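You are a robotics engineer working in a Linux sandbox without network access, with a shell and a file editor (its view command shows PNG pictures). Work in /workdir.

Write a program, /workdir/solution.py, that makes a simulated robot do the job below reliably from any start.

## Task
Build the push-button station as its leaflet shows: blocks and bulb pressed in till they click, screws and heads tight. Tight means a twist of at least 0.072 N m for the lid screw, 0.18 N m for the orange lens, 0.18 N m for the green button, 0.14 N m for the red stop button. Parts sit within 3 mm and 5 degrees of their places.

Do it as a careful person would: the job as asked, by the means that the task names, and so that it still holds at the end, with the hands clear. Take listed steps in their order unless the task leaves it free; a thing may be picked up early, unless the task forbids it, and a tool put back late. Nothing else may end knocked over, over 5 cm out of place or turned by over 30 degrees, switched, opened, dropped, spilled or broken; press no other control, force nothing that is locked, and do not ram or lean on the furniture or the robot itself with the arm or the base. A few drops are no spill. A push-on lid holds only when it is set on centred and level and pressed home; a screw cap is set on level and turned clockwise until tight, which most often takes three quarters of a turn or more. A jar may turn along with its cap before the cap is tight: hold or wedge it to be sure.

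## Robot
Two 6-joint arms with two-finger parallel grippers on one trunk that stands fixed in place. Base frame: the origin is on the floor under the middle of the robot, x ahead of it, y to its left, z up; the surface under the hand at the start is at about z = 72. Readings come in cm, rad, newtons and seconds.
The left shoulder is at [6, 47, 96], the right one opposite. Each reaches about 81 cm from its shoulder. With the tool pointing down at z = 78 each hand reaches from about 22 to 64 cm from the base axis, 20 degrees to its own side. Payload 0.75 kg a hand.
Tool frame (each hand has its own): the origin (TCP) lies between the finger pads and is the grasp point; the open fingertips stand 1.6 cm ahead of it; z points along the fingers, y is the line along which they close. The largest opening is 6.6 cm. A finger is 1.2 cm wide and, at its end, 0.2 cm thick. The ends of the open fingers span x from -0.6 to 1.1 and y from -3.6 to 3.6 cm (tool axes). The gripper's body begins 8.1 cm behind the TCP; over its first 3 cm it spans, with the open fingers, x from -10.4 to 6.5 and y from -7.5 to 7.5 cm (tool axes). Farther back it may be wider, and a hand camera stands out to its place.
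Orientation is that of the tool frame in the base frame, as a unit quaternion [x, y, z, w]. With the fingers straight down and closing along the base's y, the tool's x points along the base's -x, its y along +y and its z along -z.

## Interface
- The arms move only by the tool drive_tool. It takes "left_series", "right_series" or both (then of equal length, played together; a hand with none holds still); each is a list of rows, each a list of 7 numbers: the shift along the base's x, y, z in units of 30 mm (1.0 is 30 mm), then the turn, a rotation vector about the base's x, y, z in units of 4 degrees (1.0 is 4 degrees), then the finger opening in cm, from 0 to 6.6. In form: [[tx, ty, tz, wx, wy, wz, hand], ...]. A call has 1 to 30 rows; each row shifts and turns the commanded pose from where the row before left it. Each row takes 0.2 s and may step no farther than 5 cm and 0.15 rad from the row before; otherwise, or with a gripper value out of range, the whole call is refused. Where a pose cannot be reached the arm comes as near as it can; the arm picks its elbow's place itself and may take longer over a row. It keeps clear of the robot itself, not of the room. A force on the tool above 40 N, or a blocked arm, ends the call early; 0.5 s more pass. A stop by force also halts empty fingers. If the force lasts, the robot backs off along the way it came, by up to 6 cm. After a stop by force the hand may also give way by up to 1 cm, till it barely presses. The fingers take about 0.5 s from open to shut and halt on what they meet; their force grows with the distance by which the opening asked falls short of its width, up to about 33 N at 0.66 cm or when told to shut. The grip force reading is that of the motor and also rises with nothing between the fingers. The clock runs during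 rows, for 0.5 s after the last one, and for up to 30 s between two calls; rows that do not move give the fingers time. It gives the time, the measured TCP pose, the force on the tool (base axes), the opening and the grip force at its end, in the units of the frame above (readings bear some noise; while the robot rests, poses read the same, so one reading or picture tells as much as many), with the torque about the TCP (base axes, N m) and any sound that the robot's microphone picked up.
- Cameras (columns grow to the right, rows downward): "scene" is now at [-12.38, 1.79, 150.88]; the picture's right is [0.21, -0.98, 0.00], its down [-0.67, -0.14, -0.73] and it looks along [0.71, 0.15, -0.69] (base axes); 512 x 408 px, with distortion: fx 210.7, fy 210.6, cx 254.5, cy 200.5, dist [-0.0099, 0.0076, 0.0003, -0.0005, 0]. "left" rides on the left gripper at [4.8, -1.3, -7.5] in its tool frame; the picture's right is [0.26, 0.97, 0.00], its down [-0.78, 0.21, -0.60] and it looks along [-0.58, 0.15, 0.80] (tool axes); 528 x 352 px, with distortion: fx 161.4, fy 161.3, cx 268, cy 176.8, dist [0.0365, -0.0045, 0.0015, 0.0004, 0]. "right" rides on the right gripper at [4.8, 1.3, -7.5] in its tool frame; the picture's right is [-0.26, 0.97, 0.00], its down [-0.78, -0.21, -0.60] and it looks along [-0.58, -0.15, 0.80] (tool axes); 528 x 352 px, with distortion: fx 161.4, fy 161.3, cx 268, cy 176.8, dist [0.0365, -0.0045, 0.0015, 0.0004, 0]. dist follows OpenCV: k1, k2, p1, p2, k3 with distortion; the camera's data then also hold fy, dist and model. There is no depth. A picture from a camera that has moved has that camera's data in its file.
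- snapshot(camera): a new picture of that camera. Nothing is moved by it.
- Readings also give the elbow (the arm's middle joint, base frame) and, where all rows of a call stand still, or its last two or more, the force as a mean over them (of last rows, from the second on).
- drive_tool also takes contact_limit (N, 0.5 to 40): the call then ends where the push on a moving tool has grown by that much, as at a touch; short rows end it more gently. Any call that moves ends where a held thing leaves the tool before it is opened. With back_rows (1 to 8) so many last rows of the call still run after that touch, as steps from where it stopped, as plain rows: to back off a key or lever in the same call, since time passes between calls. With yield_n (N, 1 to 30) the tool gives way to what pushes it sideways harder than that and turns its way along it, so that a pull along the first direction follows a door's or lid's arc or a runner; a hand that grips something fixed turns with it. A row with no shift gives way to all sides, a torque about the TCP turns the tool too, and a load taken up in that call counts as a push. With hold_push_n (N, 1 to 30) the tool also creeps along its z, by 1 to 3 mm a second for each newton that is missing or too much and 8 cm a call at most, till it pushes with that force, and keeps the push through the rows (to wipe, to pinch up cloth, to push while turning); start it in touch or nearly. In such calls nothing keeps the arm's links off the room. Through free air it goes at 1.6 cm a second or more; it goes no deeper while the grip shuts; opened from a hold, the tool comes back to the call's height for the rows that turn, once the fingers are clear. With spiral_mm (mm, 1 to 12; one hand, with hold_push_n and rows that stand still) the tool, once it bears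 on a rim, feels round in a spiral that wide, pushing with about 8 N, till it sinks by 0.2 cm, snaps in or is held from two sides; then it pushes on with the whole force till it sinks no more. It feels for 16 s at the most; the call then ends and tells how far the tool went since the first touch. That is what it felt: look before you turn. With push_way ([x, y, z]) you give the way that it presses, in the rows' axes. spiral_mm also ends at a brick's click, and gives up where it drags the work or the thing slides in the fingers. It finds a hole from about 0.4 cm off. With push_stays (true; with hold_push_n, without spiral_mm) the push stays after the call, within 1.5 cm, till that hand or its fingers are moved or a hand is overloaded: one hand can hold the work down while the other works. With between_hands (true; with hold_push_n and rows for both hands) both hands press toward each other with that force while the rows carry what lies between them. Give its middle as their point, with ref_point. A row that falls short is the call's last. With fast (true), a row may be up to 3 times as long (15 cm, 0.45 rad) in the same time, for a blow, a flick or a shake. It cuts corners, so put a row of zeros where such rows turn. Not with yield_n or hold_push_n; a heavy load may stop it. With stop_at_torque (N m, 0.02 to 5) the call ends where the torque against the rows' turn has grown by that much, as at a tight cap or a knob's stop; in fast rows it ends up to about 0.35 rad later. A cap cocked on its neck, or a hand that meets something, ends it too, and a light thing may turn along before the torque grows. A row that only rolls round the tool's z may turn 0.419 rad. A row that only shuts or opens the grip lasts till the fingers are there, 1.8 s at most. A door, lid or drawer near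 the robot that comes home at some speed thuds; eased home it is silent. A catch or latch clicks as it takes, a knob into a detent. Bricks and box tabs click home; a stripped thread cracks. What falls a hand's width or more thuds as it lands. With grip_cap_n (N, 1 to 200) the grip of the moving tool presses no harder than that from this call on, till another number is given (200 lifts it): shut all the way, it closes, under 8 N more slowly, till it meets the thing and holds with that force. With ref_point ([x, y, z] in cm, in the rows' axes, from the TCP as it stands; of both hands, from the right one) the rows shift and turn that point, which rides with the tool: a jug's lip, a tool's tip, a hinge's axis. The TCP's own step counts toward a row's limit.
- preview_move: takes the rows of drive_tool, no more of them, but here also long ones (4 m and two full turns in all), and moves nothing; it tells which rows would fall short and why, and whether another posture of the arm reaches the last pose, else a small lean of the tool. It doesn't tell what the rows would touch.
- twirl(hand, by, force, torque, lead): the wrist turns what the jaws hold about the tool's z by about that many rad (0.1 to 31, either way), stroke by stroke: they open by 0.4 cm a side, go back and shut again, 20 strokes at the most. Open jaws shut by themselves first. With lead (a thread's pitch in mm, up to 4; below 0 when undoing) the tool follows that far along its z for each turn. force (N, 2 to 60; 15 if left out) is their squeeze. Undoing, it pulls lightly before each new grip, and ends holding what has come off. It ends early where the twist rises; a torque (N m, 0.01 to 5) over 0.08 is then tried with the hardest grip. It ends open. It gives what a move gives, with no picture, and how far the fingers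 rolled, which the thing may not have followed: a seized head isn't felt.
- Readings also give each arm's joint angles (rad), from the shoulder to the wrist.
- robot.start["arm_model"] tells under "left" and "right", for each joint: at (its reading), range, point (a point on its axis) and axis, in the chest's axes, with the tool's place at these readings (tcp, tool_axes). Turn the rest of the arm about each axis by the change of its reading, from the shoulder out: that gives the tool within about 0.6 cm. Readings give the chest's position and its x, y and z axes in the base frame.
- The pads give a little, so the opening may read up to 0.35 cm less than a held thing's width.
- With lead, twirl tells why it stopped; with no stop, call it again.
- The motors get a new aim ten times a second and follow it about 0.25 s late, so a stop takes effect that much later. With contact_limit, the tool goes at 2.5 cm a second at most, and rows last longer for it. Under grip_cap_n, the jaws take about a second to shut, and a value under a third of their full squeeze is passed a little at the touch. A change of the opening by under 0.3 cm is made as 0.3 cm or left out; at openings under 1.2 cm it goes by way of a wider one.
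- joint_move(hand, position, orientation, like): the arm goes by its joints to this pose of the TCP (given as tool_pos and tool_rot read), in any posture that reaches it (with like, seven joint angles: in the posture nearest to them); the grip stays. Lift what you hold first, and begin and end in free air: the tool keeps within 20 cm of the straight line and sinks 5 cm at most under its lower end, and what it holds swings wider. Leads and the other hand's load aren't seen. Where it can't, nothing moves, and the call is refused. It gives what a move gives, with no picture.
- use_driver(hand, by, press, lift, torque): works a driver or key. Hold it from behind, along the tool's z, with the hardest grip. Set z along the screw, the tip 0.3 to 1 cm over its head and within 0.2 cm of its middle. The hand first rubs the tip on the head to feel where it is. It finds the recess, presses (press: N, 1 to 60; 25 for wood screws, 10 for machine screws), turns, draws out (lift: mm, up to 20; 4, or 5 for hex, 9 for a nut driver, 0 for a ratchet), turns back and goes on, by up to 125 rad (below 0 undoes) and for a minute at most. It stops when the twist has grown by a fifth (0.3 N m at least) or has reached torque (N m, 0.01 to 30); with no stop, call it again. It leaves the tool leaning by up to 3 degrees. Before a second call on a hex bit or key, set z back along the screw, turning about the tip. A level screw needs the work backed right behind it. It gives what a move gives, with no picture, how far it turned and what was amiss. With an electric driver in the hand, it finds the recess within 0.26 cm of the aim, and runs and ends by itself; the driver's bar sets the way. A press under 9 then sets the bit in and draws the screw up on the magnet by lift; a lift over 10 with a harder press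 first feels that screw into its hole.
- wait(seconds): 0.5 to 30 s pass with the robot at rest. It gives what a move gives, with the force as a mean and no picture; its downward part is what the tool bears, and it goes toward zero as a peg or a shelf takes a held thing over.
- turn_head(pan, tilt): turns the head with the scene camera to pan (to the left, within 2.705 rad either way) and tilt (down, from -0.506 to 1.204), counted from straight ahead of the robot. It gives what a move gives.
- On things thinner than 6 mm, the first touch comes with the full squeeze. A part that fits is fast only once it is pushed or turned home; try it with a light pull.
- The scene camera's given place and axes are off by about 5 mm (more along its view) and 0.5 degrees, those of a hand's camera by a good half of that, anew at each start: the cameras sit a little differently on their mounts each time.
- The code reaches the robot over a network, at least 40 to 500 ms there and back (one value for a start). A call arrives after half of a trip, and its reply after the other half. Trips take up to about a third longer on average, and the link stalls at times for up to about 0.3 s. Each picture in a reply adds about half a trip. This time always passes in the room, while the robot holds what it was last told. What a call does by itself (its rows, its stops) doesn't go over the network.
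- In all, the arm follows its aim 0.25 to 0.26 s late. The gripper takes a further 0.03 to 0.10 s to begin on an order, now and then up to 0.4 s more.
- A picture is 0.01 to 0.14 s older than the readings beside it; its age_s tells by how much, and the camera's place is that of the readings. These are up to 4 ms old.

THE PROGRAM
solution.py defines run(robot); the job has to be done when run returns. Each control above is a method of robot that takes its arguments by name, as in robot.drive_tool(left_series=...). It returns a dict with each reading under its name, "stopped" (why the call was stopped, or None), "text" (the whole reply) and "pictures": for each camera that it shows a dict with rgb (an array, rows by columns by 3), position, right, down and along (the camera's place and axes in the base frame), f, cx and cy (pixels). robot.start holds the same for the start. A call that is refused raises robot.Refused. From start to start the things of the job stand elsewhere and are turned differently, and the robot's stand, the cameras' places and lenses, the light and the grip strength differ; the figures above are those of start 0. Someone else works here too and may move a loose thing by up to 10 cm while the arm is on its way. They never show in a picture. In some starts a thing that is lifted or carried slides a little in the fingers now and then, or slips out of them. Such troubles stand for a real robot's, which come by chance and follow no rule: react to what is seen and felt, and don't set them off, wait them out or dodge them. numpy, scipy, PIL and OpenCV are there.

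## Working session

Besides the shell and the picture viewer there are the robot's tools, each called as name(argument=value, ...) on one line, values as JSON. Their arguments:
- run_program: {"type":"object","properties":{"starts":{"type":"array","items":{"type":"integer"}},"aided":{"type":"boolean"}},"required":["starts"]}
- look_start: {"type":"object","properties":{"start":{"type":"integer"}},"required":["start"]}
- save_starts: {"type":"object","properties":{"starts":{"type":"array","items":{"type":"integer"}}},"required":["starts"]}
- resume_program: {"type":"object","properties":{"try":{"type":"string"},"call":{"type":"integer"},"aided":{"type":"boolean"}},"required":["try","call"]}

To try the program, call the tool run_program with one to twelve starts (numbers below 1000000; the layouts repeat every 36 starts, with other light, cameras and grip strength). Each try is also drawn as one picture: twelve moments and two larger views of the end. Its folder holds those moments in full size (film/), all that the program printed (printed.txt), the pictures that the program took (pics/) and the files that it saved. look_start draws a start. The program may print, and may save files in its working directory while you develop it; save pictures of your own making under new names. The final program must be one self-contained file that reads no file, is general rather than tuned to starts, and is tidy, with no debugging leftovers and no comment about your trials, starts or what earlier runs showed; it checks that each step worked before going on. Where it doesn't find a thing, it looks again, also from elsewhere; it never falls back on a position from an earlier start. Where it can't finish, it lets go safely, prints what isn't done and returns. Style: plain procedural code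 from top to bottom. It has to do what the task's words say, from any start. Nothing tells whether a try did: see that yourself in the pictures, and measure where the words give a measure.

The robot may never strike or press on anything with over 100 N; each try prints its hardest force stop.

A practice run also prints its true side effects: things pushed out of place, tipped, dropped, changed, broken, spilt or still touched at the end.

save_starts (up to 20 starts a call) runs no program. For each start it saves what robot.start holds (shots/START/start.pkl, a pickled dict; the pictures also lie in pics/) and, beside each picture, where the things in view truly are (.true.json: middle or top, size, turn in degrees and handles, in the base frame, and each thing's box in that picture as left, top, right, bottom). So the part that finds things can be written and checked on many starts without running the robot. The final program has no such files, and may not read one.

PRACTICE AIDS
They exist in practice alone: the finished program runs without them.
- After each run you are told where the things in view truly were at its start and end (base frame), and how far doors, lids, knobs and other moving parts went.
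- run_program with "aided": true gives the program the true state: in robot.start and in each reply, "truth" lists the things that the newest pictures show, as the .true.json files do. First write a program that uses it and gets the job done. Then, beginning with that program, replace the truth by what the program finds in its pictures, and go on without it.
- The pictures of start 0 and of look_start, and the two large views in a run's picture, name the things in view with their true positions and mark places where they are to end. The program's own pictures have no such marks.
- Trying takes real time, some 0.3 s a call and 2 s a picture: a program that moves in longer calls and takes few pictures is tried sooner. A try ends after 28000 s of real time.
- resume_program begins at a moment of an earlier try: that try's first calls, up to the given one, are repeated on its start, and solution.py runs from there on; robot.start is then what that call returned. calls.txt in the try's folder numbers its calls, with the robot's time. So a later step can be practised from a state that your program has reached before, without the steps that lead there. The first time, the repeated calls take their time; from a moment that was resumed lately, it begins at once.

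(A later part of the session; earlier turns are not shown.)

```bash
cd /workdir && cat src/80_handling.py src/85_fitting.py src/86_tightening.py
```

```text
# ---------------------------------------------------------------- picking up and putting down

TIPS, PADS = np.array([PAD_X, 0, FINGER_TIP]), np.array([PAD_X, 0, 0.4])


def opening_for(cell, name, T, width):
    """An opening at which the fingers, at T, stand well clear both of a part and of its neighbours."""
    room, extra = relief(cell, [name])["fine"], 0.6
    while extra < 1.9 and clearance(room, T, finger_points(width + 1.5 * extra + 0.4)) > 0:
        extra += 0.2
    return width + extra


def grip(cell, arm):
    set_fingers(cell, arm, 0, 1)
    set_fingers(cell, arm, 0, 2)


def lift(cell, arm, height):
    shift_command(cell, arm, [k * Z for k in (0.5, *np.linspace(1.2, height, round(height)))])


def fit_in_hand(view, part, in_hand, others):
    """Fits a part that is pinched between the fingers: it can slide along the pads and pivot between them."""
    tool, pads, creep = view["tool"], shift(TIPS - 0.3 * Z), part["creep"]
    spread = np.r_[creep * np.array([1, 0.64, 1]), np.radians([2, 6, 2])]

    def prior(T):
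        return difference(inverse(tool) @ T @ inverse(in_hand) @ pads, pads) / spread

    T, found, length = fit([view], part["shape"], tool @ in_hand, prior, (14,) * (creep > 0.2) + (8, 4, 2, 2), others)
    return inverse(tool) @ T, found * length / (length + 20)


def steely(view):
    """A view in which steel stands out, by its share of blue, and the lid's holes do not."""
    red, _, blue = view["rgb"].astype(np.float32).transpose(2, 0, 1)
    return {**view, "tone": cv2.GaussianBlur(np.dstack([(blue - 0.5 * red).clip(0) + 10] * 3), (0, 0), 0.5)}


def fit_screw_point(view, in_hand):
    """Fits the point of a held screw, which pivots easily about its head."""
    tool, head, fits = view["tool"], shift(3.8 * Z), []
    for angle in np.linspace(-0.3, 0.3, 11):
        start = nudge(in_hand @ head, np.r_[0, 0, 0, 0, angle, 0])

        def prior(T):
            return difference(inverse(tool) @ T @ head, start) / (0.01, 0.01, 0.01, 0.03, 0.06, 0.01)

        T, found, length = fit([view], detail(SCREW, 0, 1.2), tool @ start @ inverse(head), prior, (3, 2, 2))
        fits.append((inverse(tool) @ T, found * min(length / 13, 1)))
    return best_fit(fits)


def look_at_hand(cell, arm, guesses=()):
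    """Measures how the held part sits between the fingers: about as it was gripped, or as in one of the guesses.

    Returns the picture, with the part as a solid in it, and whether the part was made out.
    """
    view, part, others = photograph(cell, arm), PARTS[arm["holds"]], solids_about(cell)
    creeps = (0, 0.35, 0.7) if arm["holds"] == "screwdriver" else (0,)
    starts = [T @ shift(k * Z) for T in (arm["as gripped"], *guesses) for k in creeps]
    in_hand, found = best_fit([fit_in_hand(view, part, T, others) for T in starts])
    if found < 0.7 and arm["holds"] not in SCREWS:
        slides = [pose(rot_y(angle), TIPS + (x, 0, z)) @ shift(-TIPS) @ arm["as gripped"]
                  for x, z, angle in product((-0.4, 0, 0.4), (-0.3, 0.15, 0.6), (-0.5, 0, 0.5))]
        slid = best_fit([fit_in_hand(view, part, T, others) for T in slides])
        if slid[1] > found + 0.1:
            in_hand, found = slid
            arm["as gripped"] = in_hand
    if arm["holds"] in SCREWS:
        pointed = fit_screw_point(steely(view), in_hand)
        in_hand, found = pointed if pointed[1] > 0.55 else (in_hand, found)
    elif arm["holds"] == "screwdriver":
        arm["as gripped"] = in_hand
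    debug("hand", cell, view, part["shape"], view["tool"] @ in_hand, found, difference(in_hand @ inverse(arm["in hand"]) @ shift(TIPS), shift(TIPS)), arm["gap"])
    arm["in hand"] = in_hand
    view["solids"] = view["solids"] + moved(part["shape"], view["tool"] @ in_hand)["solids"]
    return view, found > 0.22 and arm["gap"] > 0.2


def pick(cell, name, move):
    """Takes a loose part from where it is seen at the last moment."""
    arm, part, width = move["arm"], PARTS[name], move["width"]
    T = move["from"] @ move["grip"]
    make_way(cell, arm)
    travel(cell, arm, shift(4.5 * unit(Z - T[:3, 2])) @ T, 6.6)
    view, prior = photograph(cell, arm), near_pose(move["from"], (0.3, 0.3, 0.05), (0.7, 0.7, 4))
    seen, found, _ = fit([view], part["shape"], move["from"], prior, (6, 3, 2), solids_about(cell, [name]))
    debug("hover", cell, view, part["shape"], seen, found, difference(seen, move["from"]))
    if found < 0.22:
        raise Setback(f"the {name} is not where it was")
    if part["turns"] == ROUND:
        seen = seen @ pose(rot_z(-yaw_of(inverse(move["from"]) @ seen)))
    T = seen @ move["grip"]
    arm["opening"] = opening_for(cell, name, T, width)
    align(cell, arm, shift(0.6 * Z) @ T, TIPS, 0.1)
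    lower(cell, arm, TIPS, apply(T, TIPS))
    grip(cell, arm)
    debug("grip", cell, arm["gap"], width, difference(tool_pose(arm), T))
    off = difference(inverse(T) @ tool_pose(arm), pose())
    arm["in hand"] = arm["as gripped"] = inverse(move["grip"] @ pose(rot_y(off[4]), off[:3] * (1, 0, 1)))
    arm["holds"] = name
    cell["poses"].pop(name)
    glide(cell, arm, shift(4 * Z) @ tool_pose(arm))
    if not (-0.45 < arm["gap"] - width < 0.3 and look_at_hand(cell, arm)[1]):
        raise Setback(f"the {name} was not gripped")


def let_go(cell, arm):
    relax(cell, arm)
    name, T = arm["holds"], tool_pose(arm)
    cell["poses"][name], arm["holds"] = T @ arm["in hand"], None
    set_fingers(cell, arm, opening_for(cell, name, T, arm["gap"] + 0.1), 3)
    lift(cell, arm, 4)


def choose_turn(cell, arm, goal):
    """Of the turns in which the held part looks the same, goes by the handiest for a goal. Returns whether any will do."""
    count = PARTS[arm["holds"]]["turns"]
    turns = [pose(rot_z(2 * pi * k / count)) for k in range(count)]
    costs = costs_as_held(cell, arm, [goal @ turn for turn in turns]) + 0.3 * (np.arange(count) > 0)
    for key in ("in hand", "as gripped"):
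        arm[key] = arm[key] @ inverse(turns[costs.argmin()])
    return np.isfinite(costs.min())


def carry(cell, arm, goal, height):
    """Brings the held part to a height above a goal, also if it slides on the way. Returns the picture from there."""
    for _ in range(4):
        if not choose_turn(cell, arm, shift(1.4 * Z) @ goal):
            break
        before = arm["in hand"]
        travel(cell, arm, shift(height * Z) @ goal @ inverse(before))
        view, held = look_at_hand(cell, arm)
        if held and np.linalg.norm(difference(arm["in hand"], before) * (1, 1, 1, 3, 3, 3)) < 0.5:
            return view
    raise Setback(f"the {arm['holds']} has slid in the fingers")


def put_down(cell, arm, goal):
    carry(cell, arm, goal, 3)
    middle, T = apply(arm["in hand"], PARTS[arm["holds"]]["middle"]), goal @ inverse(arm["in hand"])
    align(cell, arm, shift(0.5 * Z) @ T, middle, 0.5)
    lower(cell, arm, middle, apply(T, middle) - 0.1 * Z)
    let_go(cell, arm)


def lay_aside(cell, arm):
    """Puts the held part on a free spot in whatever way the grip allows, feeling for the board."""
    room, part = relief(cell), PARTS[arm["holds"]]
    places, tolls = zip(*resting_places(cell, room, part))
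    costs = costs_as_held(cell, arm, [shift(0.3 * Z) @ T for T in places]) + tolls
    if np.isfinite(costs.min()):
        T = places[costs.argmin()] @ inverse(arm["in hand"])
    else:
        spot = min(free_spots(cell, room, part["radius"]), key=lambda spot: np.linalg.norm(spot - shoulder(arm["hand"])))
        T = pointing(arm["hand"], spot, 10)
        T[2, 3] -= clearance(room["fine"], T, np.vstack([TIPS, apply(arm["in hand"], part["corners"])]))
    travel(cell, arm, shift(4 * Z) @ T)
    align(cell, arm, shift(2 * Z) @ T, TIPS, 0.5)
    lower(cell, arm, TIPS, apply(T, TIPS) - Z)
    let_go(cell, arm)
# ---------------------------------------------------------------- fitting parts
# A "place" is a part's pose in the frame of the case.

def spiral(step, count):
    """Offsets that cover a disc evenly, from its middle outward."""
    return [step * k ** 0.5 * np.array([cos(2.4 * k), sin(2.4 * k)]) for k in (0, *range(count - 1))]


def station_in(cell, view):
    """Where the case, with all that is fitted to it, appears in a view, and the share of its edges found."""
    T, others = cell["poses"]["case"], solids_about(cell, ["case", *cell["fitted"]])
    result = fit([view], station_shape(cell), T, near_pose(T, (0.4, 0.4, 0.1), (0.5, 0.5, 2)), (8, 4, 2, 2), others)
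    if result[1] < 0.6:
        starts = [T @ standing(x, y, 0, yaw) for x, y, yaw in product((-0.6, 0.6), (-0.6, 0.6), (-0.1, 0, 0.1))]
        result = best_fit([result] + [fit([view], station_shape(cell), start, near_pose(start, (0.5, 0.5, 0.1), (0.5, 0.5, 3)),
                                          (10, 5, 3, 2), others) for start in starts])
    debug("station", cell, view, station_shape(cell), result[0], result[1], difference(result[0], T))
    return result[:2]


def sight_station(cell, view):
    seen, found = station_in(cell, view)
    if found < 0.35:
        cell["lost"] = True
        raise Setback("the case is not where it was")
    move_station(cell, seen)
    return seen


def held_pose(arm):
    return tool_pose(arm) @ arm["in hand"]


def feel_round(cell, arm):
    """Lets the held part seek its hole under a light push."""
    rows = {arm["hand"] + "_series": [[0] * 6 + [arm["opening"]]] * 3}
    take_readings(cell, cell["robot"].drive_tool(**rows, hold_push_n=3, spiral_mm=3, push_way=[0, 0, -1]))
    arm["aim"], arm["synced"] = arm["q"].copy(), False


def correct_depth(arm, excess):
    """A part that touches too high up is farther from the camera than it looked."""
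    eye = inverse(tool_pose(arm)) @ camera_at(arm["hand"], arm["errors"], arm["q"])
    along = unit(arm["in hand"][:3, 3] - eye[:3, 3])
    arm["as gripped"] = shift(0.8 * np.clip(excess, -0.15, 0.3) * along) @ arm["in hand"]


def settle(cell, arm, place):
    """Lowers a part that has passed the rim. Returns whether it is seen to be in."""
    goal, proud = cell["poses"]["case"] @ place, PARTS[arm["holds"]]["proud"]
    lower(cell, arm, arm["in hand"][:3, 3], goal[:3, 3] + 0.5 * proud * Z, give=0.4, gently=arm["holds"] in PLATES)
    felt = difference(held_pose(arm), goal) * np.eye(6)[2]
    view, seen = look_at_hand(cell, arm)
    off = difference(held_pose(arm), sight_station(cell, view) @ place) if seen else felt
    debug("settled", cell, arm["holds"], off, arm["force"])
    return off[2] < proud + 0.25 and hypot(*off[:2]) < 0.5 and hypot(*off[3:5]) < 0.25


def sink_screw(cell, arm, place):
    """Lowers a screw into the lid as far as it goes. Returns whether it is well in."""
    goal = apply(cell["poses"]["case"] @ place, 0.3 * Z)
    height = lower(cell, arm, arm["in hand"][:3, 3], goal, give=0.4, gently=True) + 0.3
    debug("sunk", cell, height, held_pose(arm)[:3, 3] - goal, arm["force"])
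    if height > SHANK - 1:
        correct_depth(arm, height - SHANK)
    return height < 2


def set_in(cell, arm, place):
    """Brings the held part over its place and feels its way past the rim."""
    name, clicks = arm["holds"], cell["clicks"]
    entry, proud = PARTS[name]["entry"], PARTS[name]["proud"]
    pivots = name in SCREWS + PLATES
    for attempt, offset in enumerate(spiral(0.04, 10 if pivots else 5)):
        goal = sight_station(cell, carry(cell, arm, cell["poses"]["case"] @ place, entry + 3)) @ place
        align(cell, arm, shift((entry + 0.5) * Z) @ goal @ inverse(arm["in hand"]), arm["in hand"][:3, 3], 0.3)
        goal = sight_station(cell, look_at_hand(cell, arm)[0]) @ place
        foot = arm["in hand"][:3, 3]
        align(cell, arm, shift((*offset, entry + 0.2)) @ goal @ inverse(arm["in hand"]), foot, 0.05)
        debug("aligned", cell, name, attempt, difference(held_pose(arm), goal))
        lower(cell, arm, foot, goal[:3, 3] + max(0.5 * proud, entry - 0.4) * Z, give=0.3, gently=pivots)
        sunk = entry - difference(held_pose(arm), goal)[2]
        debug("lower", cell, sunk, difference(held_pose(arm), goal), arm["force"])
        if sunk < 0.19:
            correct_depth(arm, -sunk)
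            if attempt and not pivots:
                feel_round(cell, arm)
                sunk = entry - difference(held_pose(arm), goal)[2]
                debug("felt", cell, difference(held_pose(arm), goal), arm["force"])
        if (sunk >= 0.19 and (sink_screw if name in SCREWS else settle)(cell, arm, place)) or cell["clicks"] > clicks:
            return
        lift(cell, arm, entry + 2.5)
    raise Setback(f"the {name} did not go in")


def press_home(cell, arm, clicks):
    """Presses harder and harder till more clicks than these have been heard."""
    aim = arm["aim"]
    for force in range(8, 44, 4):
        if cell["clicks"] == clicks and np.linalg.norm(arm["force"]) < 32:
            send(cell, arm, [aim + bearing(arm, -force * Z)] * 2)
            debug("press", cell, force, held_pose(arm)[:3, 3], arm["force"])
    send(cell, arm, [aim])
    if cell["clicks"] == clicks:
        raise Setback(f"the {arm['holds']} did not click")


def measure_fit(cell, arm, name, place):
    """How far a part sits from its place, as seen from three sides; None if it is not seen there."""
    shape, case = PARTS[name]["shape"], cell["poses"]["case"]
    views = look_from(cell, arm, close_poses(cell, arm, apply(case @ place, PARTS[name]["corners"].max(0) * Z), [name]))
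    sightings = [station_in(cell, view) for view in views]
    move_station(cell, best_fit(sightings)[0])
    case, others = cell["poses"]["case"], solids_about(cell, [name])
    for view, (seen, _) in zip(views, sightings):
        view["camera"] = case @ inverse(seen) @ view["camera"]
    if name in SCREWS:
        views += [steely(view) for view in views]
    starts = [shift(k * Z) @ case @ place for k in (0, 0.3, 0.6)] + [cell["poses"][name]]
    T, found, _ = best_fit([fit(views, shape, T, near_pose(T, 0.3, 4), (reach, 3, 2, 2), others)
                            for T in starts for reach in (3, 6)])
    debug("check", cell, views[0], shape, T, name, found, difference(inverse(case) @ T, place), dump=views[:3])
    cell["poses"][name] = T
    return difference(inverse(case) @ T, place) if found > (0.3 if name in SNAPS + SCREWS else 0.42) else None


def close_enough(part, off, proud):
    top = off[:3] + np.cross(off[3:], part["corners"].max(0) * Z)
    return (hypot(*top[:2]) < 0.3 and -0.17 < off[2] < proud + 0.15 and hypot(*off[3:5]) < 0.02 + 0.2 / part["radius"]
            and (part["turns"] == ROUND or abs(off[5]) < radians(4)))


def sits_well(cell, arm, name, place, proud):
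    """Whether a part is seen in its place, standing at most so much proud. In doubt the other hand looks too."""
    offs = (measure_fit(cell, viewer, name, place) for viewer in (arm, other_arm(cell, arm)))
    return any(off is not None and close_enough(PARTS[name], off, proud) for off in offs)


def fetch(cell, name, goals):
    """Gets a located part into a hand in a grip that suits one of the goals. Returns the arm and that goal."""
    for _ in range(6):
        move = plan(cell, name, goals)
        debug("PLAN", cell, name, move["arm"]["hand"], move["final"], move["cost"], move["width"], (move["from"] @ move["grip"])[:3, 2], (move["to"] @ move["grip"])[:3, 2])
        pick(cell, name, move)
        if move["final"]:
            return move["arm"], move["to"]
        put_down(cell, move["arm"], move["to"])
        locate(cell, name)
    raise Setback(f"no good grip on the {name} was found")


def install(cell, name):
    """Brings a part to its place in the station, and checks that it sits there. What has clicked in is not pulled out again."""
    locate(cell, name)
    part, case = PARTS[name], cell["poses"]["case"]
    place = shift(part["place"])
    if name not in cell["clicked"] or np.linalg.norm(middle_of(cell, name) - apply(case @ place, part["middle"])) > 1:
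        above = shift((1.4 if name in SCREWS else 0.5 * part["proud"]) * Z)
        arm, goal = fetch(cell, name, [case @ place @ above])
        place, clicks = inverse(case) @ goal @ inverse(above), cell["clicks"]
        set_in(cell, arm, place)
        if name in SNAPS:
            press_home(cell, arm, clicks)
            cell["clicked"].append(name)
        let_go(cell, arm)
        if not sits_well(cell, arm, name, place, part["proud"]):
            raise Setback(f"the {name} does not sit in its place")
    cell["fitted"][name] = place
    for inside in SNAPS if name == "lid" else []:
        cell["fitted"].pop(inside, None), cell["poses"].pop(inside, None)
        cell["done"].append(inside)


def keep_straight(cell, name):
    """Fits a plate anew if the work on its neighbours has shifted it."""
    place = cell["fitted"].get(name)
    if place is None or not sits_well(cell, cell["arms"]["right"], name, place, PARTS[name]["proud"]):
        cell["fitted"].pop(name, None)
        install(cell, name)
# ---------------------------------------------------------------- turning with the fingers

def upright_tool(arm, case, name, height, roll, point):
    """The pose of an upright tool, rolled by an angle, that has one of its points at a height over a part's place."""
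    spot = apply(case, PARTS[name]["place"] + height * Z)
    return pointing(arm["hand"], spot, 0) @ pose(rot_z(roll)) @ shift(-point)


def turn_wrist(cell, arm, steps, torque, point=np.zeros(3)):
    """Turns the tool clockwise about one of its points. Returns after how many rad the twist rose to a torque, if at all."""
    command, start = forward(arm["hand"], arm["aim"]), arm["q"][5]
    aims = [joints_for(arm["hand"], command @ pose(rot_z(angle), point) @ shift(-point)) for angle in np.cumsum(steps)]
    stop = drive(cell, arm, aims, stop_at_torque=torque)
    return abs(arm["q"][5] - start) if stop and "torque" in stop else np.inf


def twist_head(cell, arm, name, steps, offset, torque):
    """Grips a head from above, its axis offset from the wrist's along the pads, and turns it. Returns as turn_wrist."""
    _, height, width = THREADS[name]
    hold = name, height + FINGER_TIP, -sum(steps) / 2, offset * X
    travel(cell, arm, shift(3 * Z) @ upright_tool(arm, cell["poses"]["case"], *hold), width + 1.2)
    T = upright_tool(arm, sight_station(cell, photograph(cell, arm)), *hold)
    align(cell, arm, shift(0.4 * Z) @ T, TIPS, 0.07)
    lower(cell, arm, TIPS, apply(T, TIPS), give=0.3)
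    grip(cell, arm)
    debug("gripped", cell, apply(inverse(T) @ tool_pose(arm), TIPS) - TIPS, arm["force"], arm["gap"])
    turned = turn_wrist(cell, arm, steps, torque) if abs(arm["gap"] - width) < 0.3 else np.inf
    debug("turned", cell, name, torque, turned, arm["moment"][2], arm["force"], arm["gap"], spy=arm)
    relax(cell, arm)
    set_fingers(cell, arm, width + 1.2, 3)
    lift(cell, arm, 3.2)
    return turned


def run_down(cell, name):
    """Turns a screw in with the fingers, till it is seen to be down or they can do no more."""
    arm = cell["arms"]["right"]
    make_way(cell, arm)
    for strokes in (5, 3):
        for _ in range(strokes):
            twist_head(cell, arm, name, [0.2] * 28, 0.1, 0.2)
        off = measure_fit(cell, arm, name, cell["fitted"][name])
        if off is not None and off[2] < 0.15:
            return


def tighten(cell, name):
    """Runs a head down and then twists it well past what is asked, till a new grip meets that twist at once."""
    arm, needed = cell["arms"]["right"], HEADS[name][0]
    make_way(cell, arm)
    for _ in range(12):
        if twist_head(cell, arm, name, [0.2] * 28, 0.1, 0.8 * needed) < np.inf:
            if any(twist_head(cell, arm, name, [0.1] * 16, 0.25, 1.25 * needed) < 0.8 for _ in range(2)):
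                break
    else:
        raise Setback(f"the {name} did not get tight")
    if not sits_well(cell, arm, name, cell["fitted"][name], 0.1):
        raise Setback(f"the {name} is not screwed right down")
```

```bash
cd /workdir && cat src/87_station.py src/88_driver.py
```

```text
# ---------------------------------------------------------------- moving the station

def lane(start, end, margin):
    """The room that the case sweeps as it slides between two poses."""
    corners = filler((-5.5 - margin, 5.5 + margin), (-11.5 - margin, 11.5 + margin), (-1, 3))["solids"][0][0]
    return hull(np.vstack([apply(start, corners), apply(end, corners)]))


def within(shape, points):
    return any(((points @ planes[:, :3].T + planes[:, 3]).max(1) < 0).any() for _, planes in shape["solids"])


def in_the_way(cell):
    swept = moved(join(*cell["lanes"]), cell["poses"]["board"])
    return [name for name, T in cell["poses"].items() if name in KIT and name not in cell["fitted"]
            and screw_hole(cell, name, T[:3, 3]) is None and within(swept, apply(T, PARTS[name]["corners"]))]


def plan_route(cell):
    """The case's poses on the board on its way round the screws' holder, to where the right hand can stand upright over it."""
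    board = cell["poses"]["board"]
    stops = [shift((-8.3, y, 0)) for y in range(-1, -25, -1)]
    near = [T for T in stops if np.linalg.norm((apply(board @ T, SCREW_SPAN * Y) - shoulder("right"))[:2]) < 53]
    return {"home": inverse(board) @ cell["poses"]["case"], "corner": stops[0], "berth": (near or stops[-1:])[0]}


def clear_route(cell):
    """Puts aside the parts that lie on the case's way."""
    search(cell, survey(cell))
    route = cell["route"] = plan_route(cell)
    cell["lanes"] = [lane(route["corner"], route[end], 2) for end in ("home", "berth")]
    debug("berth", cell, route["berth"][:3, 3], in_the_way(cell))
    for name in in_the_way(cell):
        locate(cell, name)
        if name in in_the_way(cell):
            goals = [T for T, _ in resting_places(cell, relief(cell, [name]), PARTS[name])]
            put_down(cell, *fetch(cell, name, [T for T in goals if T[2, 2] > 0.9] or goals))
    cell["lanes"] = []


def slide_case(cell, stop):
    """Takes the case by one end and slides it to a stop of its route."""
    start, goal, grips = cell["poses"]["case"], cell["poses"]["board"] @ cell["route"][stop], grips_of(STATION)
    way = difference(goal, start)
    if hypot(*way[:2]) < 1.5 and abs(way[5]) < radians(6):
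        return
    path = np.array([nudge(start, share * way) for share in np.linspace(0, 1, 5)])
    room = relief(cell, ["case", *cell["fitted"]])
    outward = np.where(grips[0][:, 1, 3] * grips[0][:, 1, 2] < -1, grips[2], np.inf)
    costs = np.array([holding_costs(arm, room, path, grips).mean(0) + outward for arm in cell["arms"].values()])
    if not np.isfinite(costs.min()):
        raise Setback("the case is out of reach")
    hand, best = np.unravel_index(costs.argmin(), costs.shape)
    arm, hold = list(cell["arms"].values())[hand], grips[0][best]
    make_way(cell, arm)
    travel(cell, arm, start @ hold @ shift(-7 * Z), 6.6)
    start = sight_station(cell, photograph(cell, arm))
    T = start @ hold
    align(cell, arm, T @ shift(-5 * Z), TIPS, 0.1, -T[:3, 2])
    lower(cell, arm, TIPS, apply(T, TIPS), -T[:3, 2], 0.8)
    grip(cell, arm)
    debug("casegrip", cell, arm["hand"], costs.min(), arm["gap"], T[:3, 2], difference(tool_pose(arm), T))
    if abs(arm["gap"] - 5.8) > 0.35 or tool_pose(arm)[2, 3] > T[2, 3] + 0.7:
        raise Setback("the case was not gripped")
    command = tool_pose(arm)
    hold = inverse(start) @ command
    for gain in (1, 0.7, 0.6, 0.5, 0.5):
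        step = difference(goal @ hold, tool_pose(arm)) * (1, 1, 0, 0, 0, 1)
        debug("slide", cell, step, arm["force"], tool_pose(arm)[2, 3] - (goal @ hold)[2, 3])
        if np.linalg.norm(step[:2]) < 0.7:
            break
        shares = np.linspace(0, gain, int(np.linalg.norm(step[:2]) / 0.5) + 3)[1:]
        follow(cell, arm, [readings_for(arm, nudge(command, share * step)) for share in shares], push=4 * Z)
        command = nudge(command, gain * step)
    relax(cell, arm)
    T = tool_pose(arm)
    move_station(cell, T @ inverse(hold))
    set_fingers(cell, arm, 6.6, 3)
    shift_command(cell, arm, [-k * T[:3, 2] for k in range(1, 8)])
    view, board = photograph(cell, arm), cell["poses"]["board"]
    starts, others = [shift(k * unit(way[:3])) @ board for k in (0, 0.5, 1)], solids_about(cell, ["board"])
    fits = [fit([view], BOARD, T, lying_near(T, 0.5, 1), (6, 3, 2), others) for T in starts]
    cell["poses"]["board"] = levelled(best_fit(fits)[0], BOARD_TOP)
    off = difference(sight_station(cell, view), goal)
    debug("slid", cell, off, difference(cell["poses"]["board"], board))
    if hypot(*off[:2]) > 1.8 or abs(off[5]) > radians(8):
        raise Setback("the case did not slide to its place")
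# ---------------------------------------------------------------- the screwdriver

def pivot(turn):
    """A turn about the spot between the pads, in the tool's frame."""
    return pose(rot(turn), PADS) @ shift(-PADS)


def turn_between(a, b):
    """The least turn that takes one direction to another."""
    return unit(np.cross(a, b) + 1e-9 * Y) * acos(np.clip(unit(a) @ unit(b), -1, 1))


def swing_driver(cell, arm, way):
    """Stands the screwdriver on its point and swings the hand round the handle, till it points a given way in the fingers."""
    for count in range(6):
        point = arm["in hand"][:3, 3]
        turn = turn_between(way, point)
        debug("slant", cell, turn, arm["in hand"][:3, 2], point, arm["gap"])
        if np.linalg.norm(turn) < (0.06 if count == 0 else 0.008 * count + 0.015):
            return
        swings = np.array([pivot(part) for part in np.linspace(0, turn + 0.03 * unit(turn), int(np.linalg.norm(turn) / 0.05) + 4)])
        arcs = np.array([standing(*spot, yaw) @ inverse(arm["in hand"]) @ swings
                         for spot in free_spots(cell, relief(cell), 2) for yaw in np.radians(range(0, 360, 15))])
        start = arcs[posture_cost(readings_for(arm, arcs)).sum(1).argmin(), 0]
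        travel(cell, arm, shift(4 * Z) @ start)
        align(cell, arm, shift(Z) @ start, point, 0.3)
        lower(cell, arm, point, apply(start, point) - Z)
        debug("stood", cell, apply(tool_pose(arm), point) - apply(start, point), apply(start, point), arm["force"])
        start = tool_pose(arm)
        drive(cell, arm, [arm["aim"]] * 2, grip_cap_n=12)
        follow(cell, arm, readings_for(arm, start @ swings), push=-8 * Z)
        drive(cell, arm, [arm["aim"]] * 2, grip_cap_n=200)
        debug("swung", cell, arm["force"], difference(tool_pose(arm), start @ swings[-1]))
        swung = turn_between(point, apply(inverse(tool_pose(arm)) @ start, point))
        guesses = [pivot(share * swung) @ arm["in hand"] for share in (1, 0.75, 0.5, 0.25, 0)]
        arm["as gripped"] = arm["in hand"] = guesses[0]
        lift(cell, arm, 4)
        look_at_hand(cell, arm, guesses[1:])
    raise Setback("the screwdriver did not turn in the fingers")


def take_driver(cell):
    """Picks the screwdriver up at a slant, with the fingers toward its point."""
    name, grips, arm = "screwdriver", grips_of(DRIVER), cell["arms"]["right"]
    if "driver's rest" in cell:
        put_driver_back(cell)
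    else:
        locate(cell, name)
    poses = np.array(alike(DRIVER, cell["poses"][name]))
    slants = np.array([turn_between(Z, inverse(G)[:3, 3])[1] for G in grips[0]])
    costs = holding_costs(arm, relief(cell, [name]), poses, grips) + np.where(slants > 0, slants, np.inf)
    if not np.isfinite(costs.min()):
        raise Setback("the screwdriver is out of reach")
    start, best = np.unravel_index(costs.argmin(), costs.shape)
    debug("drivergrip", cell, costs.min(), slants[best])
    cell.setdefault("driver's rest", (poses[start], inverse(grips[0][best])[:3, 3]))
    pick(cell, name, {"arm": arm, "from": poses[start], "grip": grips[0][best], "width": grips[1][best]})
    return arm


def set_on(cell, arm, T, point, force):
    """Brings a point of the tool onto its place at T by the shoulder alone, so that it cannot stray, and presses it down."""
    _, axes, points = arm_chain(arm["hand"], readings_for(arm, T))
    rise = np.cross(apply(T, point) - points[1], axes[1])
    miss = align(cell, arm, shift(0.7 * unit(rise)) @ T, point, 0.05, unit(rise))
    dip = np.eye(6)[1] * ((1.3 + miss @ unit(rise)) / np.linalg.norm(rise) + FRICTION[1] * (1 - arm["play"][1]))
    send(cell, arm, np.linspace(arm["aim"], arm["aim"] + dip, 7)[1:])
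    debug("seton", cell, apply(tool_pose(arm), point) - apply(T, point), arm["force"], point, miss - (miss @ unit(rise)) * unit(rise))
    send(cell, arm, [arm["aim"] + bearing(arm, -k * force * Z) for k in (0.5, 1)])
    debug("pressed", cell, apply(tool_pose(arm), point) - apply(T, point), arm["force"])


def twist_screw(cell, arm, name, offset):
    """Sets the screwdriver on a screw and turns it. Returns whether it has twice met a twist well past what is asked."""
    swing_driver(cell, arm, Z)
    hold, needed = (name, SCREW_LENGTH + 0.25, -2.8), THREADS[name][0]
    travel(cell, arm, shift(3 * Z) @ upright_tool(arm, cell["poses"]["case"], *hold, arm["in hand"][:3, 3]))
    view, held = look_at_hand(cell, arm)
    point = arm["in hand"][:3, 3]
    if not held or point[2] < 15:
        raise Setback("the screwdriver has slid in the fingers")
    T = shift((*offset, 0)) @ upright_tool(arm, sight_station(cell, view), *hold, point)
    set_on(cell, arm, T, point, 8)
    turned = turn_wrist(cell, arm, [0.14] * 35, 1.5 * needed, point)
    debug("turned", cell, name, 1.5 * needed, turned, arm["moment"][2], arm["force"], apply(tool_pose(arm), point) - apply(T, point), spy=arm)
    if turned < np.inf:
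        send(cell, arm, [arm["q"] + sag(arm["hand"], arm["q"]) + bearing(arm, -16 * Z)] * 2)
        debug("again", cell, apply(tool_pose(arm), point) - apply(T, point), arm["force"], arm["moment"][2])
        turned = turn_wrist(cell, arm, [0.07] * 10, 1.8 * needed, point)
        debug("confirm", cell, name, 1.8 * needed, turned, arm["moment"][2], arm["force"], apply(tool_pose(arm), point) - apply(T, point), spy=arm)
    glide(cell, arm, shift(3 * Z) @ tool_pose(arm))
    return turned < np.inf


def drive_screw(cell, arm, name):
    """Feels round for a screw's recess, till the screw is tight."""
    if not any(twist_screw(cell, arm, name, offset) for offset in spiral(0.06, 24)):
        raise Setback(f"the {name} did not get tight")


def lay_driver_down(cell, arm):
    rest, way = cell["driver's rest"]
    swing_driver(cell, arm, way)
    put_down(cell, arm, rest)


def drive_screws(cell):
    arm = take_driver(cell)
    for name in SCREWS:
        drive_screw(cell, arm, name)
    lay_driver_down(cell, arm)
    for name in SCREWS:
        if not sits_well(cell, arm, name, cell["fitted"][name], 0.05):
            raise Setback(f"the {name} is not screwed right down")


def put_driver_back(cell):
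    """Sees to it that the screwdriver lies as it lay."""
    name, rest = "screwdriver", cell["driver's rest"][0]
    for _ in range(3):
        locate(cell, name)
        if np.linalg.norm(middle_of(cell, name) - apply(rest, DRIVER["middle"])) < 3 and cell["poses"][name][:3, 2] @ rest[:3, 2] > 0.95:
            return
        put_down(cell, *fetch(cell, name, [rest]))
    raise Setback("the screwdriver did not stay in its place")
```

```bash
cd /workdir && cat src/60_finding.py; cat dev/base.py dev/ed.py dev/t.sh dev/p1.py | head -120
```

```text
# ---------------------------------------------------------------- finding loose parts
# A colour is log(red / green), log(blue / green) and log(brightness), each taken against the board's wood
# in the same light; then the spread of these three.

COLOURS = {"wood": (0, 0, -0.05, 0.04, 0.06, 0.35), "mat": (-0.24, 0.3, -0.06, 0.05, 0.06, 0.13),
           "white": (-0.2, 0.31, 0.35, 0.05, 0.06, 0.2), "black": (-0.19, 0.3, -0.95, 0.07, 0.09, 0.3),
           "red": (0.85, 0.22, -0.8, 0.22, 0.1, 0.5), "green": (-0.9, -0.18, 0.1, 0.2, 0.15, 0.5),
           "orange": (0.36, -0.5, -0.2, 0.08, 0.3, 0.5), "yellow": (0, -0.85, 0.1, 0.05, 0.3, 0.5),
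           "cream": (-0.13, -0.05, 0.15, 0.035, 0.06, 0.3)}
CONFUSED = [{"steel", "white"}, {"steel", "black"}, {"cream", "white"}, {"cream", "yellow"}, {"orange", "red"}]
PATCH, OUTLINE = 72, 44
POSSIBLE, LIKELY, SURE = 0.18, 0.28, 0.42


def on_bench(cell, points):
    local = apply(inverse(cell["poses"]["board"]), points)
    return (local[..., 0] > -19) & (local[..., 0] < 30) & (np.abs(local[..., 1] - 2) < 53)


def tints(cell, view):
    """For each colour, how likely each pixel of a view is to show it (0 to 255)."""
    if "tints" in view:
        return view["tints"]
    red, green, blue = np.log(cv2.GaussianBlur(view["rgb"].astype(np.float32), (0, 0), 0.6) + 10).transpose(2, 0, 1)
    features = np.array([red - green, blue - green, green])
    coarse = features[:, 2::4, 2::4].copy()
    ground = on_level(view, np.indices(coarse.shape[1:]).reshape(2, -1).T[:, ::-1] * 4 + 2, BOARD_TOP)
    local = np.abs(apply(inverse(cell["poses"]["board"]), ground)).reshape(*coarse.shape[1:], 3)
    on_board = (local < (16.2, 36.7, 1)).all(-1)
    covered, on_case = (hidden(view["camera"][:3, 3], ground, solids, 0).reshape(on_board.shape)
                        for solids in (view["solids"] + solids_about(cell, [*PARTS, "case"]), solids_of(cell, "case")))
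    bare = on_bench(cell, ground).reshape(on_board.shape) & ~covered & ~on_case
    coarse[:2, ~on_board] -= np.float32(COLOURS["mat"][:2])[:, None]
    cast = np.median(coarse[:2, bare | (bare.sum() < 100)], axis=1)[:, None, None]
    weight = np.float32(bare & (np.abs(coarse[:2] - cast).sum(0) < 0.15)) + 1e-4
    for _ in range(2):
        shade = cv2.GaussianBlur(coarse[2] * weight, (0, 0), 4) / cv2.GaussianBlur(weight, (0, 0), 4)
        weight /= 1 + ((coarse[2] - shade) / 0.12) ** 2
    features[:2] -= cast
    features[2] -= cv2.resize(shade, green.shape[::-1])
    odds = {}
    for colour, numbers in COLOURS.items():
        mean, spread = np.float32(numbers).reshape(2, 3, 1, 1)
        odds[colour] = (1 + (((features - mean) / spread) ** 2).sum(0) / 6) ** -5 / np.sqrt(spread.prod())
    odds["mat"] *= cv2.resize(np.float32(1.01 - on_board), green.shape[::-1])
    total = sum(odds.values())
    odds["steel"] = odds["white"] + odds["black"]
    view["tints"] = {colour: np.uint8(255 * (1.5 * part / total - 0.3).clip(0, 1)) for colour, part in odds.items()}
    view["tints"]["open"] = cv2.resize(cv2.erode(np.uint8(255 * ~covered), None), green.shape[::-1])
    return view["tints"]


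def clear_views(views, spot, others, count):
    """The nearest views that have a free sight of a spot."""
    probes = spot + 1.2 * np.array([X, -X, Y, -Y, 0.5 * Z])
    rated = []
    for view in views:
        eye = view["camera"][:3, 3]
        seen = (in_picture(view, *project(view, probes)) & ~hidden(eye, probes, view["solids"] + others)).mean()
        if seen > 0.5:
            rated.append((np.linalg.norm(eye - spot) / seen ** 2, view))
    return [view for _, view in sorted(rated, key=lambda entry: entry[0])[:count]]


def backdrop(cell, name):
    """The known solids in two lists: those that could be taken for a part by their colour, and the others."""
    own, alike, unlike = PARTS[name]["colour"], list(DECK["solids"]), []
    for other in cell["poses"].keys() - {name}:
        for k, solid in enumerate(solids_of(cell, other)):
            colour = own
            if other in PARTS:
                colour = PARTS[other]["colour"] if PARTS[other]["paint"][k][1] else "steel"
            elif other == "case":
                colour = "black" if k else "white"
            (alike if colour == own or {colour, own} in CONFUSED else unlike).append(solid)
    return alike, unlike


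def telling(cell, view, part, points, solids, margin):
    """At which points a part would stand out in a view against its backdrop, and at which against the bare bench."""
    eye = view["camera"][:3, 3]
    ground = eye + (points - eye) * ((BOARD_TOP + 0.02 + margin - eye[2]) / np.minimum(points[:, 2:] - eye[2], -0.1))
    alike, unlike = first_hit(eye, ground, view["solids"] + solids[0], -margin), first_hit(eye, ground, solids[1], -margin)
    gap = np.linalg.norm(points - eye, axis=1) - unlike * np.linalg.norm(ground - eye, axis=1)
    clear = on_bench(cell, ground) & (alike >= unlike) & ((unlike == 1) | (gap < 0.7 * part["radius"]))
    return clear, clear & (unlike == 1)


def patch_of(cell, view, part, spot, solids):
    """The part's colours in a view, on a square that faces the camera around a spot."""
    eye = view["camera"][:3, 3]
    along = unit(spot - eye)
    right = unit(np.cross(view["camera"][:3, 1], along))
    axes, step = np.array([right, np.cross(along, right), along]), part["radius"] / 17
    points = spot + (np.indices((PATCH, PATCH)).reshape(2, -1).T[:, ::-1] - PATCH / 2) * step @ axes[:2]
    pixels, depth = project(view, points.reshape(PATCH, PATCH, 3))
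    known, bare = (mask.reshape(PATCH, PATCH) & in_picture(view, pixels, depth, 1)
                   for mask in telling(cell, view, part, points, solids, 0))
    own, grey = (sample(tints(cell, view)[colour], pixels) * mask / np.float32(255)
                 for colour, mask in ((part["colour"], known), ("steel", bare)))
    layers = np.dstack([np.maximum(own, 0.35 * grey), np.maximum(grey, 0.35 * own), known - own])
    return {"eye": eye, "axes": axes, "spot": spot, "scale": np.linalg.norm(spot - eye) / step, "layers": layers,
            "coloured": own.sum()}


def in_patch(patch, points):
    local = (points - patch["eye"]) @ patch["axes"].T
    return local[..., :2] / local[..., 2:] * patch["scale"]


def silhouettes(patch, part, poses):
    """For each pose, where a patch would show the part's colour, and where its other materials."""
    drawn = np.zeros((len(poses), OUTLINE, OUTLINE, 2), np.float32)
    placed = [apply(poses, corners) for corners, _ in part["paint"]]
    polygons = [np.int32((0.97 * in_patch(patch, corners) + OUTLINE / 2) * 16) for corners in placed]
    for k, order in enumerate(np.argsort([-corners.mean(1) @ patch["axes"][2] for corners in placed], axis=0).T):
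        for j in order:
            cv2.fillConvexPoly(drawn[k], cv2.convexHull(polygons[j][k]), (1, 0) if part["paint"][j][1] else (0, 1), shift=4)
    return drawn


def overlap(patches, part, poses, shifts):
    """How well the part's outline covers its colours (0 to 1), at each pose moved by each shift."""
    common, either = 0, 30
    for patch in patches:
        corners = np.rint(in_patch(patch, patch["spot"] + shifts) + (PATCH - OUTLINE) / 2).clip(0, PATCH - OUTLINE)
        windows = np.array([patch["layers"][y:y + OUTLINE, x:x + OUTLINE] for x, y in corners.astype(int)])
        drawn = silhouettes(patch, part, poses)
        common += np.tensordot(drawn, windows[..., :2], ((1, 2, 3),) * 2)
        either += np.tensordot(drawn[..., 0] + drawn[..., 1], windows[..., 2], ((1, 2),) * 2) + patch["coloured"]
    return common / either


def upright(up):
    """The least rotation that turns a direction upward."""
    return rot(unit(np.cross(up, Z) + 1e-9 * Y) * acos(np.clip(up[2], -1, 1)))


def resting(part, R, spot, level):
    """The pose of a part that is turned by R, with its middle over a spot and its lowest point at a level."""
    x, y = spot[:2] - (R @ part["middle"])[:2]
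    return pose(R, (x, y, level - (part["corners"] @ R[2]).min()))


def turned_up(part, ups):
    """Rotations that bring each of a part's directions upward, in all the turns in which it looks different."""
    return [rot_z(2 * pi * k / 24) @ upright(up) for up in ups for k in range(24 // part["turns"] if abs(up[2]) > 0.999 else 24)]


def ways_to_lie(cell, part, spot):
    """Poses in which a part may lie near a spot: on the board, on the mat or across the step between them."""
    board = cell["poses"]["board"]
    local = apply(inverse(board), spot)[:2]
    beyond = np.abs(local) - (16.5, 37)
    edge = np.cross(Z, board[:3, beyond.argmax()]) * np.sign(local[beyond.argmax()])
    grounds = [(0, BOARD_TOP)] * int(beyond.max() < 1.5) + [(0, TABLE)] * int(beyond.max() > 0)
    grounds += [(radians(14), TABLE), (radians(28), TABLE)] * int(-1 < beyond.max() < 3)
    return [resting(part, rot(tilt * edge) @ R, spot, level) for tilt, level in grounds for R in turned_up(part, part["rests"])]


def ways_to_lodge(cell, name, spot):
    """Poses in which a part may have lodged on what stands at a spot, if anything does."""
    part, heights = PARTS[name], relief(cell, [name])["fine"]
    if height_at(heights, spot + 0.5 * np.array([X, -X, Y, -Y])).max() < BOARD_TOP + 0.3:
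        return []
    ups = unit([up for up in product((-1, 0, 1), repeat=3) if any(up) and (part["turns"] < ROUND or up[0] >= 0 == up[1])])
    poses = np.array([resting(part, R, spot, BOARD_TOP) for R in turned_up(part, ups)])
    poses[:, 2, 3] -= clearance(heights, poses, part["shape"]["edges"][::3, :3])
    return list(poses)


def screw_hole(cell, name, spot):
    """The hole of the screws' holder that lies at a spot, if the part is a screw."""
    holes = apply(cell["poses"]["board"], SCREW_HOLES)
    return next((hole for hole in holes if name in SCREWS and np.linalg.norm((hole - spot)[:2]) < 1), None)


def in_sight(views, part, T, others):
    """1 if most of a part at T would be seen in one of the views, less if it would be hidden or inside other things."""
    points = apply(T, part["shape"]["edges"][::5, :3])
    return min(1.3 * max(1 - hidden(view["camera"][:3, 3], points, others, 0.2).mean() for view in views), 1)


def recognise(cell, views, name, spot):
    """The pose near a spot that best fits a part, and its score (0 to 1)."""
    part, others, hole = PARTS[name], solids_about(cell, [name]), screw_hole(cell, name, spot)
    views = clear_views(views, spot if hole is None else hole, others, 3)
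    if not views:
        return None, 0
    if hole is not None:
        starts = [standing(*hole[:2] + aside, BOARD_TOP) for aside in product((-0.4, 0, 0.4), repeat=2)]
        return best_fit([fit(views, SCREW, T, near_pose(T, (0.2, 0.2, 0.05), 0.5), (5, 3, 2), others) for T in starts])[:2]
    solids, lodged = backdrop(cell, name), ways_to_lodge(cell, name, spot)
    patches = [patch_of(cell, view, part, spot, solids) for view in views]
    poses = ways_to_lie(cell, part, spot) + lodged + [T for other, T in cell["poses"].items() if other == name and lodged]
    shifts = np.array(list(product(range(-7, 8), range(-7, 8), (-4, 0) if lodged else [0]))) * part["radius"] / 10
    scores = overlap(patches, part, np.array(poses), shifts)
    results, tried = [(None, 0)], []
    for k in np.argsort(-scores.max(1))[:60]:
        T = shift(shifts[scores[k].argmax()]) @ poses[k]
        fresh = all(np.linalg.norm(difference(T, other)[3:]) > 0.4 for other in tried)
        if len(tried) < (10 if lodged else 4) and scores[k].max() > max(0.25, scores.max() - 0.1) and fresh:
            tried.append(T)
            level = (part["rests"] @ T[2, :3]).max() > 0.999
            for height_sd, tilt_sd, belief in [(0.04, 0.3, 1)] * int(level) + [(0.3, 8, 0.88 if level else 0.95)]:
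                prior = near_pose(T, (*[0.2 + part["radius"] / 20] * 2, height_sd), (tilt_sd, tilt_sd, 8))
                T, found, _ = fit(views, part["shape"], T, prior, (int(3 + part["radius"]), 4, 2, 2), others)
                covered = overlap(patches, part, T[None], np.zeros((1, 3)))[0, 0]
                belief *= in_sight(views, part, T, others) * (0.85 if name in PLATES and T[2, 2] < 0 else 1)
                results.append((T, belief * covered ** 0.6 * found))
    return best_fit(results)


def likely_spots(cell, views, name, count):
    """The spots of the bench at which the views agree most on a part's colour."""
    part, solids = PARTS[name], backdrop(cell, name)
    plan = np.stack(np.meshgrid(np.arange(-18.5, 29, 0.5), np.arange(-50, 55, 0.5), [0], indexing="ij"), -1)[:, :, 0]
    points = apply(cell["poses"]["board"], plan)
    heights = relief(cell, ["leaflet", *(PARTS.keys() - cell["fitted"].keys())])["fine"]
    points[..., 2] = cv2.blur(height_at(heights, points), (3, 3)) + part["lying height"]
    votes, weights = 0, 0.3
    for view in views:
        pixels, depth = project(view, points)
        weight = (25 / np.linalg.norm(points - view["camera"][:3, 3], axis=-1).clip(22)) ** 3
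        weight *= in_picture(view, pixels, depth) * sample(tints(cell, view)["open"], pixels) / 255
        vote = weight * sample(tints(cell, view)[part["colour"]], pixels) / 255
        vote[vote > 0.01] *= telling(cell, view, part, points[vote > 0.01], solids, 0.25)[0]
        votes, weights = votes + vote, weights + weight
    size = 0.6 * np.ptp(part["corners"][:, :2], axis=0).mean()
    agreement = cv2.GaussianBlur(votes / weights, (0, 0), size) - 1.5 * cv2.GaussianBlur(votes / weights, (0, 0), 2.5 * size)
    spots, high = [], BOARD_TOP + part["lying height"] + 1
    for _ in range(count):
        spots.append(points.reshape(-1, 3)[agreement.argmax()])
        agreement[np.linalg.norm((points - spots[-1])[..., :2], axis=-1) < max(3, size)] = -1
        if sum(spot[2] > high for spot in spots) == count // 2:
            agreement[points[..., 2] > high] = -1
    return spots


def note_part(cell, views, name, T):
    """Keeps the pose of a part. The lid's ends are alike but for its ribs."""
    if name == "lid":
        T = max((T, T @ pose(rot_z(pi))), key=lambda turned: edges_found(views, join(RIBS, {**LID, "edges": LID["edges"][:0]}), turned))
    cell["poses"][name] = T


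def search(cell, views):
    """Looks all over the views for the parts that are still loose. Keeps, as leads, other spots where each might be."""
    loose = [name for name in PARTS if name not in cell["fitted"] and name not in cell["done"]]
    for name in loose:
        cell["poses"].pop(name, None)
    for name in sorted(loose, key=lambda name: (name in PLATES, -PARTS[name]["radius"])):
        taken = [middle_of(cell, other) for other in loose if other in cell["poses"]]
        usual = [apply(cell["poses"]["board"], spot) for spot in USUAL_SPOTS.get(name, [])]
        finds = []
        for spot in usual + likely_spots(cell, views, name, 7):
            if all(np.linalg.norm((spot - other)[:2]) > 1.8 for other in taken) and all(find[1] < SURE for find in finds):
                finds.append((*recognise(cell, views, name, spot), spot))
        finds.sort(key=lambda find: -find[1])
        if finds and finds[0][1] > POSSIBLE:
            note_part(cell, views, name, finds[0][0])
            finds = [find for find in finds[1:] if find[1] > POSSIBLE]
        cell["leads"][name] = [spot for _, _, spot in finds[:3]]


def middle_of(cell, name):
    return apply(cell["poses"][name], PARTS[name]["middle"])


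def nearest_arm(cell, spot):
    return cell["arms"]["left" if spot[1] > 0 else "right"]


def inspect(cell, name, spot):
    """Takes a close look for a part at a spot. Returns its pose, the score and the pictures."""
    arm = nearest_arm(cell, spot)
    views = look_from(cell, arm, close_poses(cell, arm, spot, [name]))
    T, score = recognise(cell, views, name, spot)
    debug("inspect", cell, views[1], PARTS[name]["shape"], shift(spot) if T is None else T, name, score, spot, dump=views)
    return T, score, views


def locate(cell, name):
    """Measures where a loose part lies. If it is not where it was, the whole bench is searched anew."""
    for enough in (LIKELY, POSSIBLE):
        if enough == POSSIBLE:
            search(cell, survey(cell))
        best = (None, 0, [])
        for spot in ([middle_of(cell, name)] if name in cell["poses"] else []) + cell["leads"].pop(name, []):
            if best[1] < SURE:
                best = best_fit([best, inspect(cell, name, spot)])
        if best[1] > enough:
            return note_part(cell, best[2], name, best[0])
    raise Setback(f"the {name} was not found")
import glob,os,sys,pickle,time,json
os.environ.setdefault('OPENBLAS_NUM_THREADS','1')
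for _f in sorted(glob.glob(os.environ.get('SRC','/workdir/src')+'/*.py')): exec(compile(open(_f).read(),_f,'exec'))
np.set_printoptions(precision=3,suppress=True,linewidth=200)
def rawview(pic):
    rgb=pic['rgb'].astype(np.float32)
    return dict(rgb=rgb,tone=cv2.GaussianBlur(255*(rgb/255)**2.2,(0,0),0.5),lens=np.array([[pic['f'],0,pic['cx']],[0,pic['fy'],pic['cy']],[0,0,1.]]),dist=np.array(pic['dist'],float),
        camera=pose(Rotation.from_matrix(np.c_[pic['right'],pic['down'],pic['along']]).as_matrix(),pic['position']),solids=[])
def draw(view,items,sc=2,crop=None,text='',flip=True,gamma=0.75):
    "items: (shape,T[,colour[,others]]); crop: (point3d, half)"
    im=(255*(np.clip(view['rgb'][...,::-1],0,255)/255.)**gamma).astype(np.uint8)
    o=np.zeros(2)
    if crop is not None:
        c=project(view,crop[0])[0] if len(crop[0])==3 else np.array(crop[0]); hw=np.ones(2,int)*crop[1]
        o=np.round(c-hw); im=cv2.warpAffine(im,np.float32([[1,0,-o[0]],[0,1,-o[1]]]),tuple(int(k) for k in 2*hw))
    im=cv2.resize(im,None,fx=sc,fy=sc,interpolation=cv2.INTER_CUBIC)
    for it in items:
        sh,T=it[:2]; col=it[2] if len(it)>2 else (255,255,0)
        e=sh['edges'][visible_edges(view,sh,T,it[3] if len(it)>3 else ())]
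        if not len(e): continue
        for u in project(view,apply(T,e[:,:3]))[0]:
            u=((u-o)+0.5)*sc-0.5
            cv2.circle(im,(int(round(u[0]*8)),int(round(u[1]*8))),5 if sc<3 else 8,col,-1,cv2.LINE_AA,3)
    if flip and view['rgb'].shape[0]==352: im=im[::-1,::-1].copy()
    for k,t in enumerate(text.split('\n')): cv2.putText(im,t,(4,14+14*k),0,0.45,(0,255,255),1)
    return im
def grid(ims,cols,out='/workdir/v/a.png'):
    H=max(i.shape[0] for i in ims);W=max(i.shape[1] for i in ims);R=(len(ims)+cols-1)//cols
    o=np.zeros((R*H,cols*W,3),np.uint8)
    for k,i in enumerate(ims): o[k//cols*H:k//cols*H+i.shape[0],k%cols*W:k%cols*W+i.shape[1]]=i
    cv2.imwrite(out,o)
import re,glob
def _f(a):
    fs=[f for f in sorted(glob.glob('/workdir/src/*.py')) if a in open(f).read()]; assert len(fs)==1,(a,fs); return fs[0]
def sub(a,b):
    f=_f(a); s=open(f).read(); assert s.count(a)==1,(a,s.count(a)); open(f,'w').write(s.replace(a,b))
def fn(name,new):
    f=_f('\ndef '+name+'('); s=open(f).read(); i=s.index('\ndef '+name+'(')+1; j=i+re.search(r'\n\n\n(?=\S)|\Z',s[i:]).start()
    open(f,'w').write((s[:i]+new.strip('\n')+s[j:] if new else s[:i]+s[j:].lstrip('\n')).rstrip('\n')+'\n')
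#!/bin/bash
# t.sh run [pattern] [width]
grep -E "${2:-.}" /workdir/runs/$1/trace.txt | grep -vE "None \[.stops so far[^,]*, the hardest at [0-9]+ N.\]$" | sed -E "s/; the commanded pose is now the measured one//g; s/stopped in row [0-9]+ \((left|right) hand\)://g; s/ +/ /g; s/\[ /[/g; s/ \]/]/g; s/([ [-])0\./\1./g; s/, ' it sank.*//; s/NOTE drive_tool (None )?//" | cut -c1-${3:-170}
from h1 import *
def lda(run,n,tag):
    vs,cell,a,truth=pickle.load(open(f'/workdir/runs/{run}/dbg/{n:04d}_{tag}_all.pkl','rb'))
    for v in vs: v['tone']=light_of(v['rgb'])
    return vs,cell,a,truth
if __name__=='__main__':
    run,n=sys.argv[1],int(sys.argv[2]); vs,cell,a,truth=lda(run,n,'inspect'); name,spot=a[0],a[2]
    T,sc=recognise(cell,vs,name,spot); print(name,sc,T); cell['poses'][name]=T; p=PARTS[name]
    room=relief(cell,[name]); g=grips_of(p)
    for arm in cell['arms'].values():
        c=holding_costs(arm,room,np.array(alike(p,T)),g); print(arm['hand'],len(g[0]),np.isfinite(c).sum(),c.min())
    im=np.uint8(((room['fine']-72)*60).clip(0,255)); c=((spot[:2]-MAP_CORNER)/MAP_STEP).astype(int)
    im=cv2.resize(im[max(c[0]-50,0):c[0]+50,c[1]-50:c[1]+50][::-1,::-1],(360,360),interpolation=0)
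    grid([draw(v,[(p['shape'],T)],sc=3,crop=(spot,60)) for v in vs]+[np.dstack([im]*3)],4)
```

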